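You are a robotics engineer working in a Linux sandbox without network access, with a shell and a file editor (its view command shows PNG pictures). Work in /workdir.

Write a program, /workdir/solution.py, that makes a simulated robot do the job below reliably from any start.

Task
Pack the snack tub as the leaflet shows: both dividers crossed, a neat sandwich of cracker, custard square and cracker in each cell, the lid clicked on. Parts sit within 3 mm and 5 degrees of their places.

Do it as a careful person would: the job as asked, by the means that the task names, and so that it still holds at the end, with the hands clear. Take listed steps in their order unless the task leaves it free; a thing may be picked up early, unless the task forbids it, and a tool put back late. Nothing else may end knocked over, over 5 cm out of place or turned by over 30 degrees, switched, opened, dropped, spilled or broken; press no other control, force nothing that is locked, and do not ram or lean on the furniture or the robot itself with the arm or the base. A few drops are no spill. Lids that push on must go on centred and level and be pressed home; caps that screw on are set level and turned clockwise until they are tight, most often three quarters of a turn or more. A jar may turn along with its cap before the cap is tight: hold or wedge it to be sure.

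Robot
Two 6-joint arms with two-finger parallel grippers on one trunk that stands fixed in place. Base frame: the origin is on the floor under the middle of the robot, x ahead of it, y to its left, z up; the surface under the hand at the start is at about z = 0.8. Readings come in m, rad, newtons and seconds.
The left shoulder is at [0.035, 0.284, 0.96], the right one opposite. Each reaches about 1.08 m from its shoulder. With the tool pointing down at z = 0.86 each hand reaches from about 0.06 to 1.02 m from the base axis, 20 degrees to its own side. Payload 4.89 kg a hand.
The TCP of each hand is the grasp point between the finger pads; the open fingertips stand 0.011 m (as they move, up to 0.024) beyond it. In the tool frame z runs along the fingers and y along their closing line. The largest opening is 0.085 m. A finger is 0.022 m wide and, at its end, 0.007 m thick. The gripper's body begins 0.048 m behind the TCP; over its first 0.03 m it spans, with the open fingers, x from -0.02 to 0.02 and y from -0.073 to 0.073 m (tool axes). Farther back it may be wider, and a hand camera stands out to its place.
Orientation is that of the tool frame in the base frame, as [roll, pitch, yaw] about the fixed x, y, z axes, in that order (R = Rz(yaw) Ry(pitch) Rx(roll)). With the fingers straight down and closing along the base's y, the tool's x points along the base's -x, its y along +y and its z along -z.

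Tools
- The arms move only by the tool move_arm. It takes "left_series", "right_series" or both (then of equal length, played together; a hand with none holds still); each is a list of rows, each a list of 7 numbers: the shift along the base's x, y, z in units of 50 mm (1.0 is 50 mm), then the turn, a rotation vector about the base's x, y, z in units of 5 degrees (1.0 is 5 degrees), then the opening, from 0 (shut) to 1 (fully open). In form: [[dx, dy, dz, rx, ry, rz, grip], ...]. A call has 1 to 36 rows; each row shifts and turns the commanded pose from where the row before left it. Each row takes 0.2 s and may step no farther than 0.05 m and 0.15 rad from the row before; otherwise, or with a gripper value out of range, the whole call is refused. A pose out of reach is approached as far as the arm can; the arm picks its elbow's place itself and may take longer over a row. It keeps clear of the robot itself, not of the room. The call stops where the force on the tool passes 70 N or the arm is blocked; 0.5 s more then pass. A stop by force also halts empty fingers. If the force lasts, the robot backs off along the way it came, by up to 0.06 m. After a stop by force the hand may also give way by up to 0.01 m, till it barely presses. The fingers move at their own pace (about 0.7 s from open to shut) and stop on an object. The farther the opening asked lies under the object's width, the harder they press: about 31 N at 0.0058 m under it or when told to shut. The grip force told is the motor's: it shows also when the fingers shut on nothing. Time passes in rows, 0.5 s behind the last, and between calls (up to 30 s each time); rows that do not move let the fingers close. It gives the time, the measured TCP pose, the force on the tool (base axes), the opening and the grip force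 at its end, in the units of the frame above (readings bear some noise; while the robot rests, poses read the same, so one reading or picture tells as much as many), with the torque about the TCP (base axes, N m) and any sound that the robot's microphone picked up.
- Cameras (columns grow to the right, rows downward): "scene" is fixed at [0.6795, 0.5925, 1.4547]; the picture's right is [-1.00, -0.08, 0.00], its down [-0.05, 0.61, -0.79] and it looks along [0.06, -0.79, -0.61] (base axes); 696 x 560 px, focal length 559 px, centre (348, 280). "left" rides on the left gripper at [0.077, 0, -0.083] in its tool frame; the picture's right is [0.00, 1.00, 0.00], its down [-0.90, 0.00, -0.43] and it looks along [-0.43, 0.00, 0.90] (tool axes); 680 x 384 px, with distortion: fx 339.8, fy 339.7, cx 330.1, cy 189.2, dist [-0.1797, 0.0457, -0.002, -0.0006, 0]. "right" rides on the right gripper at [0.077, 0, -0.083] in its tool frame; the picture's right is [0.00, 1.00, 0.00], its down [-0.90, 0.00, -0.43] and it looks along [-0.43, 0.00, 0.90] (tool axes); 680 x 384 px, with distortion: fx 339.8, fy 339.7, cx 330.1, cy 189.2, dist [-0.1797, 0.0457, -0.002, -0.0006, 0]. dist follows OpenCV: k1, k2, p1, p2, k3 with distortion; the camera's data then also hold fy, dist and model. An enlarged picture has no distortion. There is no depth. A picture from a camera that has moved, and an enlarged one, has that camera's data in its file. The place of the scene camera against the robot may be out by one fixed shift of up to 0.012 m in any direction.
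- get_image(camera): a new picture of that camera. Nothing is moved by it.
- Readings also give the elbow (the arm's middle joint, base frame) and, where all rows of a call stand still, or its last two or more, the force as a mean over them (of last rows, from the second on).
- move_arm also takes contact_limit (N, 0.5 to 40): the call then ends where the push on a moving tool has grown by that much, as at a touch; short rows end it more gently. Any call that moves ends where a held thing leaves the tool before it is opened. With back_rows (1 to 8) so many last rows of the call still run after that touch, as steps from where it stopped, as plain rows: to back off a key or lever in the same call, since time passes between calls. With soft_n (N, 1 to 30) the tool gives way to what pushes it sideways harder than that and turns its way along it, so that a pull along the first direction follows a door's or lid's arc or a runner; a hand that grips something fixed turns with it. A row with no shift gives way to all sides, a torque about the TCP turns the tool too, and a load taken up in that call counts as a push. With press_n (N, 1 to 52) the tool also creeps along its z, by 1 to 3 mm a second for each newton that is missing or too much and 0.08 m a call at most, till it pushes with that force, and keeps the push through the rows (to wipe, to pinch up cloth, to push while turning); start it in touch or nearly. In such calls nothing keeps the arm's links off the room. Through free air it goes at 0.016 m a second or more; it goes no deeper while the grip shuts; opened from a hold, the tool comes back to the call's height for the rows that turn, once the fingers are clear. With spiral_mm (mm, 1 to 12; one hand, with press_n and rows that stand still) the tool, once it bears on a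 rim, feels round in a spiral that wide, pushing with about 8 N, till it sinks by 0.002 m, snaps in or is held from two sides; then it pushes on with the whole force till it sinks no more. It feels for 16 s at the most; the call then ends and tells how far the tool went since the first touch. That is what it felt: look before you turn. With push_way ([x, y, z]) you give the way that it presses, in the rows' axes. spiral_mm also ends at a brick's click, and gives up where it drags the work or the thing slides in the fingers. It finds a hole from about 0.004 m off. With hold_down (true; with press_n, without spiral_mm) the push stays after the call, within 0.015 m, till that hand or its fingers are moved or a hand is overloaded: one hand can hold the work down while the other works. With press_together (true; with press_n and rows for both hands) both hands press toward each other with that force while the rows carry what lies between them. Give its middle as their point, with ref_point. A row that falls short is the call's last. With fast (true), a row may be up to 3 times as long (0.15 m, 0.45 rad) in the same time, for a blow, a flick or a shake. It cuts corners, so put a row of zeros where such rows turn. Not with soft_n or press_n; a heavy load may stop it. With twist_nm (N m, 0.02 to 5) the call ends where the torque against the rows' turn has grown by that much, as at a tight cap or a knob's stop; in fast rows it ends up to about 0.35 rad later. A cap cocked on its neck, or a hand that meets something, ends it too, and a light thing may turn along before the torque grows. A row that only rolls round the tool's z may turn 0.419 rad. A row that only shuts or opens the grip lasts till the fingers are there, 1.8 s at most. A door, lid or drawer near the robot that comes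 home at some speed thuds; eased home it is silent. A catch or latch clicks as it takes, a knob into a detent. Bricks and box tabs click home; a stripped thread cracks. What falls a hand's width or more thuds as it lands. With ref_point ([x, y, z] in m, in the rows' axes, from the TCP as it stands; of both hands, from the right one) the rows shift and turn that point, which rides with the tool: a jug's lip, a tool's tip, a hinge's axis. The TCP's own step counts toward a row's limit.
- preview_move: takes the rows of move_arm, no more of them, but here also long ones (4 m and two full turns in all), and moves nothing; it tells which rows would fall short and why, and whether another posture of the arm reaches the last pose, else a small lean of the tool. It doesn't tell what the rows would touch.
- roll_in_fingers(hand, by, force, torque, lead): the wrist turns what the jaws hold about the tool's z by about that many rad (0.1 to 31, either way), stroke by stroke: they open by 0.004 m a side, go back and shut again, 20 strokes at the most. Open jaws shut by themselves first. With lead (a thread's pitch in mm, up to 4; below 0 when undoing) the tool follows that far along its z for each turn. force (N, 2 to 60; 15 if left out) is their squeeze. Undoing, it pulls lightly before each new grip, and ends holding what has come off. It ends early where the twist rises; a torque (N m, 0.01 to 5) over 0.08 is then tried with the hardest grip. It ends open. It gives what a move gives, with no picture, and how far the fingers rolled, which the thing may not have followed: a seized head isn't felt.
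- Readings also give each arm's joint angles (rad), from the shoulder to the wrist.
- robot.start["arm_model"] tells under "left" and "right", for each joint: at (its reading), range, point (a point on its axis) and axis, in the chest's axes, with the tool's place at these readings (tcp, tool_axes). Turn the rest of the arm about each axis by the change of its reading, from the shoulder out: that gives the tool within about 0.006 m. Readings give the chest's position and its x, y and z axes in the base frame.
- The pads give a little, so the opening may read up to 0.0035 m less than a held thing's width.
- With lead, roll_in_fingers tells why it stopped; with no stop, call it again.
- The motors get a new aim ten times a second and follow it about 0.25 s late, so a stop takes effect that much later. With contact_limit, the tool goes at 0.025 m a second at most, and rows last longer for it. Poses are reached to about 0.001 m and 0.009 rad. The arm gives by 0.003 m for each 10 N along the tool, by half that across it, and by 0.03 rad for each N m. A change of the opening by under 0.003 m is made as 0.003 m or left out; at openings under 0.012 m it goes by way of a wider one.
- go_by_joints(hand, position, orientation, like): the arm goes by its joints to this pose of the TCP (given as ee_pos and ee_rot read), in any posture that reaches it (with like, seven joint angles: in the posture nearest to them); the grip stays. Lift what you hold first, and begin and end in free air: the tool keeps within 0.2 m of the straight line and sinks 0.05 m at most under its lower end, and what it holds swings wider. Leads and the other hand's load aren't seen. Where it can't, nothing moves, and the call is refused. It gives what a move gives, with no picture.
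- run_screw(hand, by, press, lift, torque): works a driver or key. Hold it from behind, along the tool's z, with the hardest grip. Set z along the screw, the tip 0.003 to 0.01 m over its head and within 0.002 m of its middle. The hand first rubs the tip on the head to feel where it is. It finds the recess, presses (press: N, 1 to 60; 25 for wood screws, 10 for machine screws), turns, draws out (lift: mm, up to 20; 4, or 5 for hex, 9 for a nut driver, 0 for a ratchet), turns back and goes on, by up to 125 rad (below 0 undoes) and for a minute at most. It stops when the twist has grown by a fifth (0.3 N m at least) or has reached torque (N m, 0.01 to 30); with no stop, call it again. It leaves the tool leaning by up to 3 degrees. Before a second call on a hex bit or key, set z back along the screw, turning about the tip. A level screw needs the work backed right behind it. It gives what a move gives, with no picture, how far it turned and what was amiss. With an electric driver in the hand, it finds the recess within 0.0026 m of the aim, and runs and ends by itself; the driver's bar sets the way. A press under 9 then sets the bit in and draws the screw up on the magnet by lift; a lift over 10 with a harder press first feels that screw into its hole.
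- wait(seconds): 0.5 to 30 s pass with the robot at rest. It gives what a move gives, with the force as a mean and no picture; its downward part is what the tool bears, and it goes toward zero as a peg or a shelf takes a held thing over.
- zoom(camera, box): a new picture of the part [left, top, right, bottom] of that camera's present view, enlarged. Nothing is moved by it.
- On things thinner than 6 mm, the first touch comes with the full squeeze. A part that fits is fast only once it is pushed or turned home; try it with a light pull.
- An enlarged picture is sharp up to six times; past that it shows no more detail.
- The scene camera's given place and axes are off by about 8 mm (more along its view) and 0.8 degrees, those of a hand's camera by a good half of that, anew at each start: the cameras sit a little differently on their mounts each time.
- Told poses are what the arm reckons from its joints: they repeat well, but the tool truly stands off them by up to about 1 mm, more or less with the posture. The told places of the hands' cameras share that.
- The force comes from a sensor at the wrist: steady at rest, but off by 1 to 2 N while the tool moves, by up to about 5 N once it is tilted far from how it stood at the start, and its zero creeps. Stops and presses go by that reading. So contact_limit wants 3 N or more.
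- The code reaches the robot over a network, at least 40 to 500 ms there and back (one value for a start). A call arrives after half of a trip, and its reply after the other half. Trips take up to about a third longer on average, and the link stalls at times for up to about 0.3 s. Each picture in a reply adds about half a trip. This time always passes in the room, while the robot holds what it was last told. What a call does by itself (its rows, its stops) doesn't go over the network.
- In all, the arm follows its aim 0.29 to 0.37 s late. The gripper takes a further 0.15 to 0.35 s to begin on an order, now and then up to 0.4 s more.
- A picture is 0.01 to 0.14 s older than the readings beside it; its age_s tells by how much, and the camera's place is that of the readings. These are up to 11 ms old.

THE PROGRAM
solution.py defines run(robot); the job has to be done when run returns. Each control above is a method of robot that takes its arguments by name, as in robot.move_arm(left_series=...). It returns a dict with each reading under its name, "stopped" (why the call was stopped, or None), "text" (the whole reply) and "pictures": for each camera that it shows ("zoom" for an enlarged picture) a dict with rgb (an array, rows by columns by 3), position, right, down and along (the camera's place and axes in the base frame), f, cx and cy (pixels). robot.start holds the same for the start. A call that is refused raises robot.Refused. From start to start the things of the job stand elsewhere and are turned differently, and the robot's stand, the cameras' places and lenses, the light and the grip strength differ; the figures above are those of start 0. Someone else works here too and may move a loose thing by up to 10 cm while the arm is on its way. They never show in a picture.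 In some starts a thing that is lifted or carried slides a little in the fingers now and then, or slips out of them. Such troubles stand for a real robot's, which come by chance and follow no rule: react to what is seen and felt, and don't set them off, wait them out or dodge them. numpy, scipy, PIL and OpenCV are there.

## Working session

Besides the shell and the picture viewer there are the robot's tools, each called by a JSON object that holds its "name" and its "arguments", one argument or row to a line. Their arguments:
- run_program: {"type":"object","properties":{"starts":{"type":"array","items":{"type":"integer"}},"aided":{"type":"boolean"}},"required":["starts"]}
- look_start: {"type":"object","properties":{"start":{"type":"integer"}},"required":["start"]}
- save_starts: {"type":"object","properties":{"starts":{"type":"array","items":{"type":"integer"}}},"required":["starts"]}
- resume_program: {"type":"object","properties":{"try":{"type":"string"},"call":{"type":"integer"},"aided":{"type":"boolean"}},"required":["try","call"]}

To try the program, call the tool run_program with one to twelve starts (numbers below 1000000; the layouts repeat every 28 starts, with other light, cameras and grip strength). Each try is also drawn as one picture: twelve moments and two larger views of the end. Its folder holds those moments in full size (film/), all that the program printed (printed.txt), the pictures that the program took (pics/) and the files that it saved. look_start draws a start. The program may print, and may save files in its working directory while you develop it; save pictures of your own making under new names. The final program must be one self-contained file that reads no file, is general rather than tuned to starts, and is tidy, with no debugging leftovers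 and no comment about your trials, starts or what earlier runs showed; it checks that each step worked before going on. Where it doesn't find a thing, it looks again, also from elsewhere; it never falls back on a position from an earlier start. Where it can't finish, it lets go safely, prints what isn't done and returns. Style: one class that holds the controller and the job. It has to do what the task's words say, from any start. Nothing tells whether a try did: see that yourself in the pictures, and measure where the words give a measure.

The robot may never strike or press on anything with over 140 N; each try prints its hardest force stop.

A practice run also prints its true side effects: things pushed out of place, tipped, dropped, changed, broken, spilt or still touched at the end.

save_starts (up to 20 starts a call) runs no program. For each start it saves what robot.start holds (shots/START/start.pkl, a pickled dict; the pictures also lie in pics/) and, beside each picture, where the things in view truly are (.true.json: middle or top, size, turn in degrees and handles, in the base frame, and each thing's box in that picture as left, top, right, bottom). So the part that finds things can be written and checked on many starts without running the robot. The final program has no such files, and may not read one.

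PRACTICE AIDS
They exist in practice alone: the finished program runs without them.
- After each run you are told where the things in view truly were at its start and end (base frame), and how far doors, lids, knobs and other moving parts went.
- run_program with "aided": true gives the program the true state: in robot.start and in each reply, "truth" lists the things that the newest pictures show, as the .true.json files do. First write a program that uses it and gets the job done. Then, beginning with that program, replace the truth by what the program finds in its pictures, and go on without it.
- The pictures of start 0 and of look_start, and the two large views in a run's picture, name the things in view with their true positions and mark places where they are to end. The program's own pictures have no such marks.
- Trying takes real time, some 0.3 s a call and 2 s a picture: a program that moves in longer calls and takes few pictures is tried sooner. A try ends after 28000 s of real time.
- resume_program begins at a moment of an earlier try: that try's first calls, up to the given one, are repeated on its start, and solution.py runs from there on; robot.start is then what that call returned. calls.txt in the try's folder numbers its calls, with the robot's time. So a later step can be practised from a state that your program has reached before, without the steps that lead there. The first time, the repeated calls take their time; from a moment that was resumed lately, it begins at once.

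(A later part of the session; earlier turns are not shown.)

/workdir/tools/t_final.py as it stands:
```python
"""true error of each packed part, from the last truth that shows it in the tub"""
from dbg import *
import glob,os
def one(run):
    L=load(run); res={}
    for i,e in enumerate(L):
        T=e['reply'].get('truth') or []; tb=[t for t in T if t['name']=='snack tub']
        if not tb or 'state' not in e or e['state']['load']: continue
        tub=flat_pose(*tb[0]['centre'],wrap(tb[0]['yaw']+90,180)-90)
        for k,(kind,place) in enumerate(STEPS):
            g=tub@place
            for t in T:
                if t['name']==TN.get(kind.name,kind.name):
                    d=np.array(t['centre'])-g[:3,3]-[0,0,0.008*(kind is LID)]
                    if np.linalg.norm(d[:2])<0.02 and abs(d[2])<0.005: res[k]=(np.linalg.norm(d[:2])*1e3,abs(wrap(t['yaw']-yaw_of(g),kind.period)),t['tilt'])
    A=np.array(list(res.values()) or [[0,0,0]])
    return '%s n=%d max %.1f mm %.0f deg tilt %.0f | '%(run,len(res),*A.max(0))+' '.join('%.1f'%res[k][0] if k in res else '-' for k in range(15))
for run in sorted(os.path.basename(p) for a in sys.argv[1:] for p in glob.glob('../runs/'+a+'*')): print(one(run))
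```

{"name": "run_program", "arguments": {
  "starts": [18,19,20,21,22,23,24,25,26,27],
  "aided": true
}}

```text
start 18: the program ran to its end; ended at 1968 s after 948 calls; force stops 0; side effects: none; picture: runs/051_start18/film.png
truly, at the start (base frame, m): snack tub middle [0.882, -0.229, 0.823], turned -87.0 degrees; long divider middle [0.923, -0.438, 0.823], turned -73.0 degrees; short divider middle [0.869, -0.455, 0.823], turned -73.0 degrees; plain cracker middle [0.63, 0.065, 0.817], turned -87.0 degrees; plain cracker middle [0.7, 0.067, 0.817], turned -87.0 degrees; custard square middle [0.758, -0.589, 0.805], turned -85.0 degrees; plain cracker middle [0.633, -0.025, 0.817], turned -89.0 degrees; plain cracker middle [0.703, -0.023, 0.817], turned -90.0 degrees; custard square middle [0.707, -0.43, 0.813], turned -95.0 degrees; plain cracker middle [0.635, -0.115, 0.817], turned -89.0 degrees; plain cracker middle [0.705, -0.113, 0.817], turned -91.0 degrees; custard square middle [0.677, -0.353, 0.813], turned -12.0 degrees; plain cracker middle [0.638, -0.205, 0.817], turned -86.0 degrees; plain cracker middle [0.708, -0.203, 0.817], turned -88.0 degrees; custard square middle [0.639, -0.425, 0.813], turned -96.0 degrees; snack tub lid middle [0.873, 0.036, 0.814], turned -85.0 degrees
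truly, at the end (base frame, m): snack tub middle [0.883, -0.228, 0.823], turned -86.0 degrees; plain cracker middle [0.851, -0.279, 0.823], turned -176.0 degrees; custard square middle [0.851, -0.279, 0.815], turned -87.0 degrees; plain cracker middle [0.844, -0.182, 0.807], turned -85.0 degrees; plain cracker middle [0.85, -0.279, 0.807], turned -86.0 degrees; plain cracker middle [0.915, -0.178, 0.807], turned -86.0 degrees; custard square middle [0.918, -0.176, 0.815], turned -86.0 degrees; plain cracker middle [0.915, -0.177, 0.823], turned -86.0 degrees; custard square middle [0.844, -0.181, 0.815], turned -86.0 degrees; snack tub lid middle [0.883, -0.228, 0.852], turned -86.0 degrees; custard board middle [0.677, -0.382, 0.804], turned -95.0 degrees
821 Looking again: the arm was stopped: stopped in row 4 (right hand): the held thing left the tool; .
947 Lid off [-0.3  0.6  0.8] 0.0
948 The tub is packed and its lid is on.

start 19: the program ran to its end; ended at 1765 s after 889 calls; force stops 0; side effects: none; picture: runs/051_start19/film.png
truly, at the start (base frame, m): snack tub middle [0.91, -0.147, 0.823], turned -180.0 degrees; long divider middle [0.889, -0.448, 0.823], turned -79.0 degrees; short divider middle [0.834, -0.459, 0.823], turned -79.0 degrees; plain cracker middle [0.665, 0.149, 0.817], turned -88.0 degrees; plain cracker middle [0.735, 0.15, 0.817], turned -88.0 degrees; custard square middle [0.692, -0.401, 0.813], turned -82.0 degrees; plain cracker middle [0.666, 0.059, 0.817], turned -91.0 degrees; plain cracker middle [0.736, 0.06, 0.817], turned -92.0 degrees; custard square middle [0.739, -0.485, 0.81], turned -99.0 degrees; plain cracker middle [0.667, -0.031, 0.817], turned -90.0 degrees; plain cracker middle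 [0.737, -0.03, 0.817], turned -92.0 degrees; custard square middle [0.667, -0.269, 0.813], turned 134.0 degrees; plain cracker middle [0.667, -0.121, 0.817], turned -87.0 degrees; plain cracker middle [0.737, -0.12, 0.817], turned -89.0 degrees; custard square middle [0.614, -0.447, 0.813], turned 80.0 degrees; snack tub lid middle [0.904, 0.084, 0.814], turned -98.0 degrees
truly, at the end (base frame, m): snack tub middle [0.871, -0.207, 0.823], turned 170.0 degrees; short divider middle [0.871, -0.207, 0.819], turned -100.0 degrees; plain cracker middle [0.912, -0.251, 0.823], turned -10.0 degrees; plain cracker middle [0.816, -0.234, 0.823], turned -10.0 degrees; plain cracker middle [0.829, -0.164, 0.823], turned -10.0 degrees; plain cracker middle [0.912, -0.251, 0.807], turned -10.0 degrees; plain cracker middle [0.925, -0.182, 0.807], turned -10.0 degrees; plain cracker middle [0.816, -0.235, 0.807], turned -10.0 degrees; plain cracker middle [0.829, -0.163, 0.807], turned -10.0 degrees; custard square middle [0.912, -0.251, 0.815], turned 80.0 degrees; snack tub lid middle [0.871, -0.207, 0.852], turned -10.0 degrees; custard board middle [0.671, -0.367, 0.804], turned -88.0 degrees
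888 Lid off [0.6 0.3 0.9] 0.0
889 The tub is packed and its lid is on.

start 20: the program ran to its end; ended at 1944 s after 923 calls; force stops 0; side effects: none; picture: runs/051_start20/film.png
truly, at the start (base frame, m): snack tub middle [0.916, -0.12, 0.823], turned 84.0 degrees; long divider middle [0.948, -0.361, 0.823], turned -77.0 degrees; short divider middle [0.894, -0.374, 0.823], turned -77.0 degrees; plain cracker middle [0.703, 0.234, 0.817], turned -90.0 degrees; plain cracker middle [0.773, 0.232, 0.817], turned -90.0 degrees; custard square middle [0.772, -0.215, 0.813], turned -90.0 degrees; plain cracker middle [0.701, 0.144, 0.817], turned -93.0 degrees; plain cracker middle [0.771, 0.142, 0.817], turned -94.0 degrees; custard square middle [0.773, -0.389, 0.81], turned 24.0 degrees; plain cracker middle [0.699, 0.054, 0.817], turned -92.0 degrees; plain cracker middle [0.769, 0.052, 0.817], turned -94.0 degrees; custard square middle [0.69, -0.221, 0.813], turned 116.0 degrees; plain cracker middle [0.696, -0.036, 0.817], turned -89.0 degrees; plain cracker middle [0.766, -0.038, 0.817], turned -91.0 degrees; custard square middle [0.704, -0.306, 0.813], turned -92.0 degrees; snack tub lid middle [0.909, 0.121, 0.814], turned -86.0 degrees
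truly, at the end (base frame, m): snack tub middle [0.891, -0.164, 0.823], turned 94.0 degrees; short divider middle [0.89, -0.164, 0.819], turned 4.0 degrees; plain cracker middle [0.853, -0.117, 0.823], turned -87.0 degrees; custard square middle [0.852, -0.118, 0.815], turned 4.0 degrees; plain cracker middle [0.858, -0.215, 0.807], turned -86.0 degrees; plain cracker middle [0.851, -0.118, 0.807], turned -86.0 degrees; snack tub lid middle [0.891, -0.164, 0.852], turned -86.0 degrees
922 Lid off [0.3 0.3 1.1] 0.0
923 The tub is packed and its lid is on.

start 21: the program ran to its end; ended at 1659 s after 845 calls; force stops 0; side effects: none; picture: runs/051_start21/film.png
truly, at the start (base frame, m): snack tub middle [0.847, -0.159, 0.823], turned -92.0 degrees; long divider middle [0.825, -0.401, 0.823], turned -101.0 degrees; short divider middle [0.77, -0.391, 0.823], turned -101.0 degrees; plain cracker middle [0.61, 0.207, 0.817], turned -91.0 degrees; plain cracker middle [0.68, 0.203, 0.817], turned -91.0 degrees; custard square middle [0.614, -0.226, 0.813], turned 162.0 degrees; plain cracker middle [0.605, 0.117, 0.817], turned -94.0 degrees; plain cracker middle [0.675, 0.113, 0.817], turned -95.0 degrees; custard square middle [0.582, -0.309, 0.813], turned 179.0 degrees; plain cracker middle [0.6, 0.027, 0.817], turned -93.0 degrees; plain cracker middle [0.67, 0.024, 0.817], turned -95.0 degrees; custard square middle [0.675, -0.319, 0.813], turned 140.0 degrees; plain cracker middle [0.596, -0.063, 0.817], turned -91.0 degrees; plain cracker middle [0.665, -0.066, 0.817], turned -92.0 degrees; custard square middle [0.668, -0.445, 0.805], turned -75.0 degrees; snack tub lid middle [0.842, 0.143, 0.814], turned -78.0 degrees
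truly, at the end (base frame, m): snack tub middle [0.849, -0.16, 0.823], turned -93.0 degrees; short divider middle [0.849, -0.16, 0.819], turned -3.0 degrees; plain cracker middle [0.815, -0.11, 0.823], turned -93.0 degrees; plain cracker middle [0.811, -0.206, 0.807], turned -92.0 degrees; custard square middle [0.815, -0.11, 0.815], turned 178.0 degrees; plain cracker middle [0.814, -0.109, 0.807], turned -93.0 degrees; custard square middle [0.81, -0.206, 0.815], turned -93.0 degrees; snack tub lid middle [0.849, -0.16, 0.852], turned -93.0 degrees; custard board middle [0.638, -0.28, 0.804], turned -90.0 degrees; divider holder middle [0.797, -0.396, 0.808], turned -101.0 degrees
844 Lid off [-0.8  0.9  0.3] 0.0
845 The tub is packed and its lid is on.

start 22: the program ran to its end; ended at 1643 s after 959 calls; force stops 0; side effects: none; picture: runs/051_start22/film.png
truly, at the start (base frame, m): snack tub middle [0.947, -0.182, 0.823], turned -124.0 degrees; long divider middle [0.959, -0.46, 0.823], turned -60.0 degrees; short divider middle [0.91, -0.488, 0.823], turned -60.0 degrees; plain cracker middle [0.691, 0.105, 0.817], turned -90.0 degrees; plain cracker middle [0.761, 0.103, 0.817], turned -90.0 degrees; custard square middle [0.773, -0.288, 0.813], turned -87.0 degrees; plain cracker middle [0.688, 0.016, 0.817], turned -93.0 degrees; plain cracker middle [0.758, 0.013, 0.817], turned -94.0 degrees; custard square middle [0.794, -0.542, 0.805], turned -162.0 degrees; plain cracker middle [0.686, -0.074, 0.817], turned -92.0 degrees; plain cracker middle [0.756, -0.077, 0.817], turned -94.0 degrees; custard square middle [0.678, -0.3, 0.813], turned 29.0 degrees; plain cracker middle [0.683, -0.164, 0.817], turned -89.0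 degrees; plain cracker middle [0.753, -0.167, 0.817], turned -91.0 degrees; custard square middle [0.71, -0.383, 0.813], turned -89.0 degrees; snack tub lid middle [0.916, 0.08, 0.814], turned -109.0 degrees
truly, at the end (base frame, m): snack tub middle [0.889, -0.205, 0.823], turned -84.0 degrees; long divider middle [0.889, -0.205, 0.819], turned -84.0 degrees; plain cracker middle [0.858, -0.257, 0.823], turned -84.0 degrees; plain cracker middle [0.849, -0.16, 0.823], turned -84.0 degrees; custard square middle [0.858, -0.257, 0.815], turned -174.0 degrees; plain cracker middle [0.849, -0.161, 0.807], turned -84.0 degrees; plain cracker middle [0.92, -0.154, 0.807], turned -84.0 degrees; custard square middle [0.848, -0.16, 0.815], turned 6.0 degrees; plain cracker middle [0.858, -0.256, 0.807], turned -84.0 degrees; snack tub lid middle [0.889, -0.205, 0.852], turned -84.0 degrees; custard board middle [0.742, -0.335, 0.804], turned -87.0 degrees
958 Lid off [-0.4 -0.2  0.8] 0.0
959 The tub is packed and its lid is on.

start 23: the program ran to its end; ended at 1563 s after 879 calls; force stops 0; side effects: none; picture: runs/051_start23/film.png
truly, at the start (base frame, m): snack tub middle [0.812, -0.229, 0.823], turned -90.0 degrees; long divider middle [0.854, -0.464, 0.823], turned -113.0 degrees; short divider middle [0.803, -0.442, 0.823], turned -113.0 degrees; plain cracker middle [0.603, 0.108, 0.817], turned -93.0 degrees; plain cracker middle [0.672, 0.103, 0.817], turned -93.0 degrees; custard square middle [0.701, -0.371, 0.813], turned -89.0 degrees; plain cracker middle [0.596, 0.018, 0.817], turned -95.0 degrees; plain cracker middle [0.666, 0.013, 0.817], turned -97.0 degrees; custard square middle [0.696, -0.485, 0.812],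 turned 47.0 degrees; plain cracker middle [0.589, -0.071, 0.817], turned -95.0 degrees; plain cracker middle [0.659, -0.077, 0.817], turned -97.0 degrees; custard square middle [0.604, -0.334, 0.813], turned -93.0 degrees; plain cracker middle [0.583, -0.161, 0.817], turned -92.0 degrees; plain cracker middle [0.652, -0.166, 0.817], turned -94.0 degrees; custard square middle [0.569, -0.435, 0.813], turned 72.0 degrees; snack tub lid middle [0.812, 0.02, 0.814], turned -90.0 degrees
truly, at the end (base frame, m): snack tub middle [0.812, -0.228, 0.823], turned -89.0 degrees; plain cracker middle [0.775, -0.18, 0.823], turned -90.0 degrees; plain cracker middle [0.775, -0.18, 0.807], turned -90.0 degrees; custard square middle [0.775, -0.18, 0.815], turned 90.0 degrees; snack tub lid middle [0.812, -0.228, 0.852], turned -89.0 degrees; custard board middle [0.638, -0.38, 0.804], turned -90.0 degrees
878 Lid off [-0.5 -0.8  1.4] 0.0
879 The tub is packed and its lid is on.

start 24: the program ran to its end; ended at 1548 s after 881 calls; force stops 0; side effects: none; picture: runs/051_start24/film.png
truly, at the start (base frame, m): snack tub middle [0.84, -0.073, 0.823], turned 7.0 degrees; long divider middle [0.844, -0.277, 0.823], turned -102.0 degrees; short divider middle [0.79, -0.266, 0.823], turned -102.0 degrees; plain cracker middle [0.586, 0.238, 0.817], turned -86.0 degrees; plain cracker middle [0.656, 0.241, 0.817], turned -86.0 degrees; custard square middle [0.672, -0.134, 0.813], turned -90.0 degrees; plain cracker middle [0.59, 0.148, 0.817], turned -88.0 degrees; plain cracker middle [0.66, 0.151, 0.817], turned -90.0 degrees; custard square middle [0.697, -0.256, 0.813], turned 59.0 degrees; plain cracker middle [0.594, 0.058, 0.817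], turned -88.0 degrees; plain cracker middle [0.664, 0.061, 0.817], turned -90.0 degrees; custard square middle [0.604, -0.134, 0.813], turned -93.0 degrees; plain cracker middle [0.598, -0.032, 0.817], turned -85.0 degrees; plain cracker middle [0.668, -0.028, 0.817], turned -87.0 degrees; custard square middle [0.563, -0.285, 0.811], turned 180.0 degrees; snack tub lid middle [0.833, 0.219, 0.814], turned -83.0 degrees
truly, at the end (base frame, m): snack tub middle [0.829, -0.084, 0.823], turned 7.0 degrees; long divider middle [0.829, -0.084, 0.819], turned 7.0 degrees; plain cracker middle [0.776, -0.054, 0.823], turned -173.0 degrees; plain cracker middle [0.873, -0.041, 0.823], turned -173.0 degrees; custard square middle [0.785, -0.126, 0.815], turned 97.0 degrees; plain cracker middle [0.776, -0.053, 0.807], turned -173.0 degrees; plain cracker middle [0.785, -0.125, 0.807], turned -172.0 degrees; custard square middle [0.873, -0.042, 0.815], turned -83.0 degrees; plain cracker middle [0.872, -0.042, 0.807], turned -83.0 degrees; custard square middle [0.776, -0.054, 0.815], turned -173.0 degrees; snack tub lid middle [0.829, -0.084, 0.852], turned -173.0 degrees; torn margarine pouch middle [0.696, -0.7, 0.804], its own corners [[0.778, -0.771, 0.802], [0.75, -0.617, 0.82], [0.62, -0.628, 0.802], [0.635, -0.789, 0.802]], 100% lying open
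880 Lid off [ 0.1 -0.2  1.2] 0.0
881 The tub is packed and its lid is on.

start 25: the program ran to its end; ended at 1557 s after 908 calls; force stops 0; side effects: none; picture: runs/051_start25/film.png
truly, at the start (base frame, m): snack tub middle [0.967, -0.089, 0.823], turned 25.0 degrees; long divider middle [0.978, -0.33, 0.823], turned -58.0 degrees; short divider middle [0.93, -0.359, 0.823], turned -58.0 degrees; plain cracker middle [0.712, 0.21, 0.817], turned -94.0 degrees; plain cracker middle [0.781, 0.203, 0.817], turned -94.0 degrees; custard square middle [0.776, -0.282, 0.813], turned -4.0 degrees; plain cracker middle [0.702, 0.121, 0.817], turned -97.0 degrees; plain cracker middle [0.772, 0.114, 0.817], turned -98.0 degrees; custard square middle [0.706, -0.375, 0.813], turned -104.0 degrees; plain cracker middle [0.693, 0.031, 0.817], turned -96.0 degrees; plain cracker middle [0.763, 0.024, 0.817], turned -98.0 degrees; custard square middle [0.807, -0.351, 0.813], turned 93.0 degrees; plain cracker middle [0.684, -0.058, 0.817], turned -93.0 degrees; plain cracker middle [0.754, -0.066, 0.817], turned -95.0 degrees; custard square middle [0.683, -0.236, 0.813], turned 127.0 degrees; snack tub lid middle [0.922, 0.208, 0.814], turned -93.0 degrees
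truly, at the end (base frame, m): snack tub middle [0.888, -0.144, 0.823], turned 95.0 degrees; plain cracker middle [0.857, -0.195, 0.823], turned -85.0 degrees; plain cracker middle [0.848, -0.097, 0.823], turned -86.0 degrees; custard square middle [0.857, -0.194, 0.815], turned -85.0 degrees; plain cracker middle [0.855, -0.195, 0.807], turned -85.0 degrees; plain cracker middle [0.848, -0.099, 0.807], turned -86.0 degrees; custard square middle [0.849, -0.099, 0.815], turned 95.0 degrees; snack tub lid middle [0.888, -0.144, 0.852], turned -85.0 degrees
907 Lid off [0.1 0.4 0.6] 0.0
908 The tub is packed and its lid is on.

start 26: the program ran to its end; ended at 1753 s after 899 calls; force stops 0; side effects: none; picture: runs/051_start26/film.png
truly, at the start (base frame, m): snack tub middle [0.852, -0.089, 0.823], turned -86.0 degrees; long divider middle [0.908, -0.334, 0.823], turned -64.0 degrees; short divider middle [0.857, -0.359, 0.823], turned -64.0 degrees; plain cracker middle [0.64, 0.198, 0.817], turned -87.0 degrees; plain cracker middle [0.71, 0.2, 0.817], turned -87.0 degrees; custard square middle [0.679, -0.176, 0.813], turned -70.0 degrees; plain cracker middle [0.642, 0.108, 0.817], turned -89.0 degrees; plain cracker middle [0.712, 0.11, 0.817], turned -91.0 degrees; custard square middle [0.747, -0.279, 0.813], turned -12.0 degrees; plain cracker middle [0.645, 0.018, 0.817], turned -89.0 degrees; plain cracker middle [0.715, 0.02, 0.817], turned -91.0 degrees; custard square middle [0.642, -0.282, 0.813], turned -76.0 degrees; plain cracker middle [0.648, -0.072, 0.817], turned -86.0 degrees; plain cracker middle [0.718, -0.07, 0.817], turned -88.0 degrees; custard square middle [0.75, -0.39, 0.805], turned 179.0 degrees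; snack tub lid middle [0.866, 0.2, 0.814], turned -77.0 degrees
truly, at the end (base frame, m): snack tub middle [0.853, -0.088, 0.823], turned -86.0 degrees; short divider middle [0.854, -0.089, 0.819], turned 4.0 degrees; plain cracker middle [0.82, -0.14, 0.823], turned -86.0 degrees; plain cracker middle [0.813, -0.043, 0.823], turned -86.0 degrees; plain cracker middle [0.813, -0.043, 0.807], turned -86.0 degrees; plain cracker middle [0.821, -0.14, 0.807], turned -86.0 degrees; custard square middle [0.813, -0.043, 0.815], turned -86.0 degrees; custard square middle [0.82, -0.14, 0.815], turned -176.0 degrees; snack tub lid middle [0.853, -0.088, 0.852], turned -86.0 degrees; custard board middle [0.688, -0.23, 0.804], turned -90.0 degrees
898 Lid off [-0.5  1.   0.9] 0.0
899 The tub is packed and its lid is on.

start 27: the program ran to its end; ended at 2062 s after 1051 calls; force stops 0; side effects: none; picture: runs/051_start27/film.png
truly, at the start (base frame, m): snack tub middle [0.855, -0.182, 0.823], turned -88.0 degrees; long divider middle [0.853, -0.394, 0.823], turned -54.0 degrees; short divider middle [0.808, -0.427, 0.823], turned -54.0 degrees; plain cracker middle [0.584, 0.165, 0.817], turned -82.0 degrees; plain cracker middle [0.653, 0.173, 0.817], turned -82.0 degrees; custard square middle [0.593, -0.287, 0.813], turned 104.0 degrees; plain cracker middle [0.594, 0.076, 0.817], turned -85.0 degrees; plain cracker middle [0.664, 0.084, 0.817], turned -86.0 degrees; custard square middle [0.679, -0.273, 0.813], turned 94.0 degrees; plain cracker middle [0.604, -0.014, 0.817], turned -84.0 degrees; plain cracker middle [0.674, -0.006, 0.817], turned -86.0 degrees; custard square middle [0.592, -0.498, 0.805], turned 7.0 degrees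; plain cracker middle [0.614, -0.103, 0.817], turned -81.0 degrees; plain cracker middle [0.684, -0.095, 0.817], turned -83.0 degrees; custard square middle [0.679, -0.49, 0.805], turned 140.0 degrees; snack tub lid middle [0.83, 0.114, 0.814], turned -86.0 degrees
truly, at the end (base frame, m): snack tub middle [0.857, -0.182, 0.823], turned -88.0 degrees; short divider middle [0.857, -0.182, 0.819], turned 2.0 degrees; plain cracker middle [0.819, -0.134, 0.823], turned -88.0 degrees; custard square middle [0.891, -0.133, 0.815], turned 92.0 degrees; custard square middle [0.821, -0.232, 0.815], turned 2.0 degrees; plain cracker middle [0.819, -0.135, 0.807], turned -88.0 degrees; plain cracker middle [0.891, -0.133, 0.807], turned -88.0 degrees; custard square middle [0.819, -0.135, 0.815], turned -178.0 degrees; snack tub lid middle [0.857, -0.182, 0.852], turned -88.0 degrees; custard board middle [0.636, -0.313, 0.804], turned -86.0 degrees
712 Looking again: the custard square has moved.
1050 Lid off [-0.3  0.7  1.4] 0.0
1051 The tub is packed and its lid is on.
```

```bash
cd /workdir/tools; python3 t_final.py 051; cat build.sh; ls ../runs | tail -15
```

```text
051_start18 n=15 max 2.7 mm 1 deg tilt 3 | 1.0 0.0 1.0 0.3 0.3 0.5 2.7 0.3 1.2 0.5 0.5 0.3 1.3 0.5 0.0
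051_start19 n=15 max 2.0 mm 0 deg tilt 0 | 0.0 0.0 0.5 2.0 1.4 0.5 0.5 1.0 1.4 0.5 1.0 0.0 1.0 0.5 0.0
051_start20 n=15 max 1.7 mm 1 deg tilt 0 | 1.0 1.0 1.0 1.6 0.7 0.5 1.7 0.3 0.3 0.5 1.0 1.2 1.7 0.5 0.0
051_start21 n=15 max 1.7 mm 1 deg tilt 3 | 0.0 0.0 0.7 0.5 1.7 0.7 0.7 0.5 0.7 0.8 0.7 0.7 0.7 0.7 0.0
051_start22 n=15 max 1.3 mm 0 deg tilt 3 | 0.0 1.0 1.0 1.2 1.0 1.0 1.3 0.5 0.5 0.3 0.7 0.5 1.0 0.3 0.0
051_start23 n=15 max 1.2 mm 1 deg tilt 0 | 1.0 1.0 0.2 0.9 0.2 0.9 1.2 0.9 0.2 0.2 0.9 0.9 0.2 0.9 0.0
051_start24 n=15 max 1.4 mm 1 deg tilt 0 | 0.0 0.0 1.0 0.7 0.8 1.3 0.6 0.4 0.4 0.5 0.9 0.7 1.4 0.5 0.0
051_start25 n=15 max 1.8 mm 1 deg tilt 0 | 1.4 1.4 0.7 1.1 0.2 1.4 1.6 0.2 1.1 1.6 0.7 0.2 1.8 0.8 0.0
051_start26 n=15 max 1.4 mm 1 deg tilt 0 | 1.0 1.4 0.5 0.3 1.1 1.2 0.5 1.2 1.1 1.2 0.5 1.3 1.1 1.2 0.0
051_start27 n=15 max 1.7 mm 0 deg tilt 0 | 1.0 0.0 0.8 0.7 0.4 1.0 0.8 0.7 0.4 1.7 1.5 0.7 0.9 0.4 0.0
#!/bin/bash
# build.sh [final|dev] [experiment.py]
cd /workdir
if [ "$1" = final ]; then cat src/[a-e]_*.py | grep -v '# DBG$' > /tmp/sol.py
else cat src/[a-e]_*.py tools/devtail.py $2 > /tmp/sol.py; fi
python3 -c "exec(open('/tmp/sol.py').read())" && cp /tmp/sol.py solution.py && wc -l solution.py
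047_start16
047_start17
048_start14
049_start17
050_start14
051_start18
051_start19
051_start20
051_start21
051_start22
051_start23
051_start24
051_start25
051_start26
051_start27
```

```bash
cd /workdir; wc -l src/*.py; cat src/a_geometry.py src/b_views.py
```

```text
   97 src/a_geometry.py
  141 src/b_views.py
  437 src/c_fit.py
  229 src/d_plan.py
  969 src/e_job.py
 1873 total
"""Packs a snack tub: crossed dividers, four cracker sandwiches and the lid."""
from contextlib import suppress
from types import SimpleNamespace

import cv2
import numpy as np
from scipy.optimize import least_squares
from scipy.spatial.transform import Rotation

UP = np.array([0.0, 0.0, 1.0])
FINGERS_DOWN = np.diag([-1.0, 1.0, -1.0])
MAX_OPENING = 0.085
FINGER_DEPTH = 0.0384
TABLE_Z = 0.8
RESOLUTION = np.array([0.001] * 3 + [np.radians(0.5)] * 3)


# ---------------------------------------------------------------- poses

def pose_of(position, rotation=None):
    pose = np.eye(4)
    pose[:3, 3] = position
    if rotation is not None:
        pose[:3, :3] = rotation
    return pose


def turn(axis, degrees):
    return Rotation.from_euler(axis, degrees, degrees=True).as_matrix()


def flat_pose(x, y, z, yaw):
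    return pose_of([x, y, z], turn("z", yaw))


def small_move(twist):
    """The pose made of a shift and a rotation vector."""
    return pose_of(twist[:3], Rotation.from_rotvec(twist[3:]).as_matrix())


def twist_between(start, goal):
    """The shift and the rotation vector, in base axes, that lead from one pose to the other."""
    return np.concatenate([(goal - start)[:3, 3], Rotation.from_matrix(goal[:3, :3] @ start[:3, :3].T).as_rotvec()])


def twisted(pose, twist):
    return pose_of(pose[:3, 3] + twist[:3], small_move(twist)[:3, :3] @ pose[:3, :3])


def shifted(pose, shift):
    moved = pose.copy()
    moved[:3, 3] += shift
    return moved


def apply(pose, points):
    return np.asarray(points) @ pose[:3, :3].T + pose[:3, 3]


def inverse(pose):
    return pose_of(-pose[:3, :3].T @ pose[:3, 3], pose[:3, :3].T)


def yaw_of(pose):
    return np.degrees(np.arctan2(pose[1, 0], pose[0, 0]))


def tilt_of(pose):
    return np.degrees(np.arccos(np.clip(abs(pose[2, 2]), 0.0, 1.0)))


def wrap(angle, period=360.0):
    return (angle + period / 2) % period - period / 2


def gap(a, b):
    """Distance of two poses in the table's plane."""
    return np.linalg.norm(a[:2, 3] - b[:2, 3])


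def tool_rotation(yaw, lean=0.0, roll=0.0):
    """Fingers down; at yaw 0 they close along y and a lean points them ahead."""
    return turn("z", yaw) @ FINGERS_DOWN @ turn("y", -lean) @ turn("x", roll)


def tool_yaw(pose):
    return np.degrees(np.arctan2(-pose[0, 1], pose[1, 1]))


def tip_length(opening):
    """How far the fingertips stand beyond the TCP: they swing on a parallel linkage."""
    return np.sqrt(0.0575 ** 2 - (opening / 2 - 0.0055) ** 2) - 0.033


def box_corners(low, high):
    return np.array([[x, y, z] for x in (low[0], high[0]) for y in (low[1], high[1])
                     for z in (low[2], high[2])])


# ---------------------------------------------------------------- pictures

def make_view(picture, correction=np.eye(4), rise=0.0):
    """A picture with its lens and its camera's pose, corrected for the camera's seat."""
    axes = np.column_stack([picture["right"], picture["down"], picture["along"]])
    told = pose_of(np.add(picture["position"], rise * UP), Rotation.from_matrix(axes).as_matrix())
    lens = np.array([[picture["f"], 0, picture["cx"]],
                     [0, picture.get("fy", picture["f"]), picture["cy"]], [0, 0, 1.0]])
    rgb = np.asarray(picture["rgb"], np.float32)
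    return SimpleNamespace(rgb=rgb, told=told, pose=told @ correction, lens=lens,
                           dist=np.array(picture.get("dist", np.zeros(5)), float),
                           clear=np.ones(rgb.shape[:2], np.float32), cues={}, screens=[],
                           light=float(np.percentile(rgb[::8, ::8, 1], 65)) + 10)


def project(view, points):
    local = apply(inverse(view.pose), points)
    depth = np.maximum(local[..., 2], 1e-3)
    x, y = np.clip(local[..., 0] / depth, -4, 4), np.clip(local[..., 1] / depth, -4, 4)
    k1, k2, p1, p2, k3 = view.dist
    r2 = x * x + y * y
    radial = 1 + r2 * (k1 + r2 * (k2 + r2 * k3))
    u = x * radial + 2 * p1 * x * y + p2 * (r2 + 2 * x * x)
    v = y * radial + p1 * (r2 + 2 * y * y) + 2 * p2 * x * y
    return np.stack([u * view.lens[0, 0] + view.lens[0, 2], v * view.lens[1, 1] + view.lens[1, 2]], -1)


def sample(image, pixels):
    """Bilinear samples at an array of rows of pixels; zero outside the picture."""
    pixels = np.asarray(pixels, np.float32)
    return cv2.remap(image, pixels[..., 0], pixels[..., 1], cv2.INTER_LINEAR,
                     borderMode=cv2.BORDER_CONSTANT, borderValue=0)


def is_behind(view, points, boxes):
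    """Whether any of the boxes (kind and pose) stands between the camera and each point."""
    behind = np.zeros(points.shape[:-1], bool)
    for kind, pose in boxes:
        eye = apply(inverse(pose), view.pose[:3, 3])
        ways = apply(inverse(pose), points) - eye + 1e-12
        low, high = ((side * (kind.size / 2 + 0.0005) - eye) / ways for side in (-1, 1))
        enters, leaves = np.minimum(low, high).max(-1), np.maximum(low, high).min(-1)
        behind |= (enters < leaves) & (enters < 0.99) & (leaves > 0)
    return behind


def plane_grid(low, high, step, z):
    """Points of a level plane: rows run along x, columns along y."""
    x, y = np.meshgrid(np.arange(low[0], high[0], step), np.arange(low[1], high[1], step), indexing="ij")
    return np.stack([x, y, np.full_like(x, z)], -1)


def silhouette_mask(view, corners, margin):
    """The pixels that a convex body covers, grown by a margin in pixels."""
    share = np.linspace(0, 1, 5)[:, None, None, None]
    points = (corners[:, None] * share + corners[None] * (1 - share)).reshape(-1, 3)
    points = points[apply(inverse(view.pose), points)[:, 2] > 0.01]
    mask = np.zeros(view.clear.shape, np.uint8)
    if len(points) >= 3:
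        hull = cv2.convexHull(np.clip(project(view, points), -3000, 3000).round().astype(np.int32))
        cv2.fillConvexPoly(mask, hull, 1)
        if margin > 0:
            cv2.polylines(mask, [hull], True, 1, 2 * int(margin))
    return mask > 0


def finger_boxes(opening):
    """Boxes (low and high corner, tool frame) that hold one finger and its links."""
    face, tip = opening / 2, tip_length(opening)
    return [((-0.011, face, tip - 0.038), (0.011, face + 0.0075, tip)),
            ((-0.008, face, tip - 0.038), (0.008, face + 0.0135, tip - 0.008)),
            ((-0.0195, face, tip - 0.080), (0.0195, face + 0.013, tip - 0.040)),
            ((-0.010, face, tip - 0.085), (0.010, face + 0.032, tip - FINGER_DEPTH))]


def hide_fingers(view, tool, opening, margin):
    for low, high in finger_boxes(opening):
        for side in (1, -1):
            corners = apply(tool, box_corners(low, high) * [1, side, 1])
            view.clear[silhouette_mask(view, corners, margin)] = 0
    view.clear[:2] = view.clear[-14:] = view.clear[:, :2] = view.clear[:, -2:] = 0


# ---------------------------------------------------------------- camera seat

def track_texture(views, middle):
    """Rays (camera axes) to the same spots of texture in several views, NaN where unseen."""
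    step = 0.0007
    grid = plane_grid(middle[:2] - 0.2, middle[:2] + 0.2, step, middle[2])
    flats, masks = [], []
    for view in views:
        pixels = project(view, grid)
        grey = np.log(sample(view.rgb.mean(2), pixels) + 8)
        detail = cv2.GaussianBlur(grey, (0, 0), 1.0) - cv2.GaussianBlur(grey, (0, 0), 7.0)
        flats.append((128 + 120 * np.tanh(detail * 7)).astype(np.uint8))
        masks.append(cv2.erode((sample(view.clear, pixels) > 0.99).astype(np.uint8), np.ones((25, 25))))
    spots = cv2.goodFeaturesToTrack(flats[0], 700, 0.02, 8, mask=masks[0], blockSize=7)
    if spots is None:
        return np.zeros((0, len(views), 3))
    rays = np.full((len(spots), len(views), 3), np.nan)
    options = dict(winSize=(21, 21), maxLevel=3, criteria=(3, 40, 0.005))
    for k, view in enumerate(views):
        there, found, _ = cv2.calcOpticalFlowPyrLK(flats[0], flats[k], spots, None, **options)
        back, returned, _ = cv2.calcOpticalFlowPyrLK(flats[k], flats[0], there, None, **options)
        good = (found & returned).ravel().astype(bool) & (np.linalg.norm(back - spots, axis=2).ravel() < 0.4)
        good &= sample(masks[k], there).ravel() > 0
        points = grid[0, 0] + np.column_stack([there[:, 0, 1], there[:, 0, 0], np.zeros(len(there))]) * step
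        local = apply(inverse(view.pose), points[good])
        rays[good, k] = local / np.linalg.norm(local, axis=1, keepdims=True)
    return rays[np.isfinite(rays[..., 0]).sum(1) >= 4]


def intersect_rays(poses, rays):
    """The point nearest to each bundle of rays, and how far each ray misses it."""
    seen = np.isfinite(rays[..., :1])
    ways = np.einsum("kij,nkj->nki", poses[:, :3, :3], np.nan_to_num(rays))
    across = (np.eye(3) - ways[..., None] * ways[..., None, :]) * seen[..., None]
    origins = poses[:, :3, 3]
    points = np.linalg.solve(across.sum(1), np.einsum("nkij,kj->ni", across, origins)[..., None])[..., 0]
    return points, np.einsum("nkij,nkj->nki", across, points[:, None] - origins)


def solve_seat(views, middle):
    """How the camera sits against its told pose, so that all views agree; None if unsure."""
    told = np.array([view.told for view in views])
    twist = np.zeros(6)
    for _ in range(2):
        rays = track_texture(views, middle)
        for limit in (0.0015, 0.0007, None):
            if len(rays) < 25:
                return None
            twist = least_squares(lambda t: intersect_rays(told @ small_move(t), rays)[1].ravel() * 1e3,
                                  twist, loss="soft_l1", f_scale=0.2, x_scale=1e-3).x
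            points, misses = intersect_rays(told @ small_move(twist), rays)
            if limit:
                rays = rays[np.linalg.norm(misses, axis=2).max(1) < limit]
        for view in views:
            view.pose = view.told @ small_move(twist)
    return SimpleNamespace(seat=small_move(twist), points=points)
```

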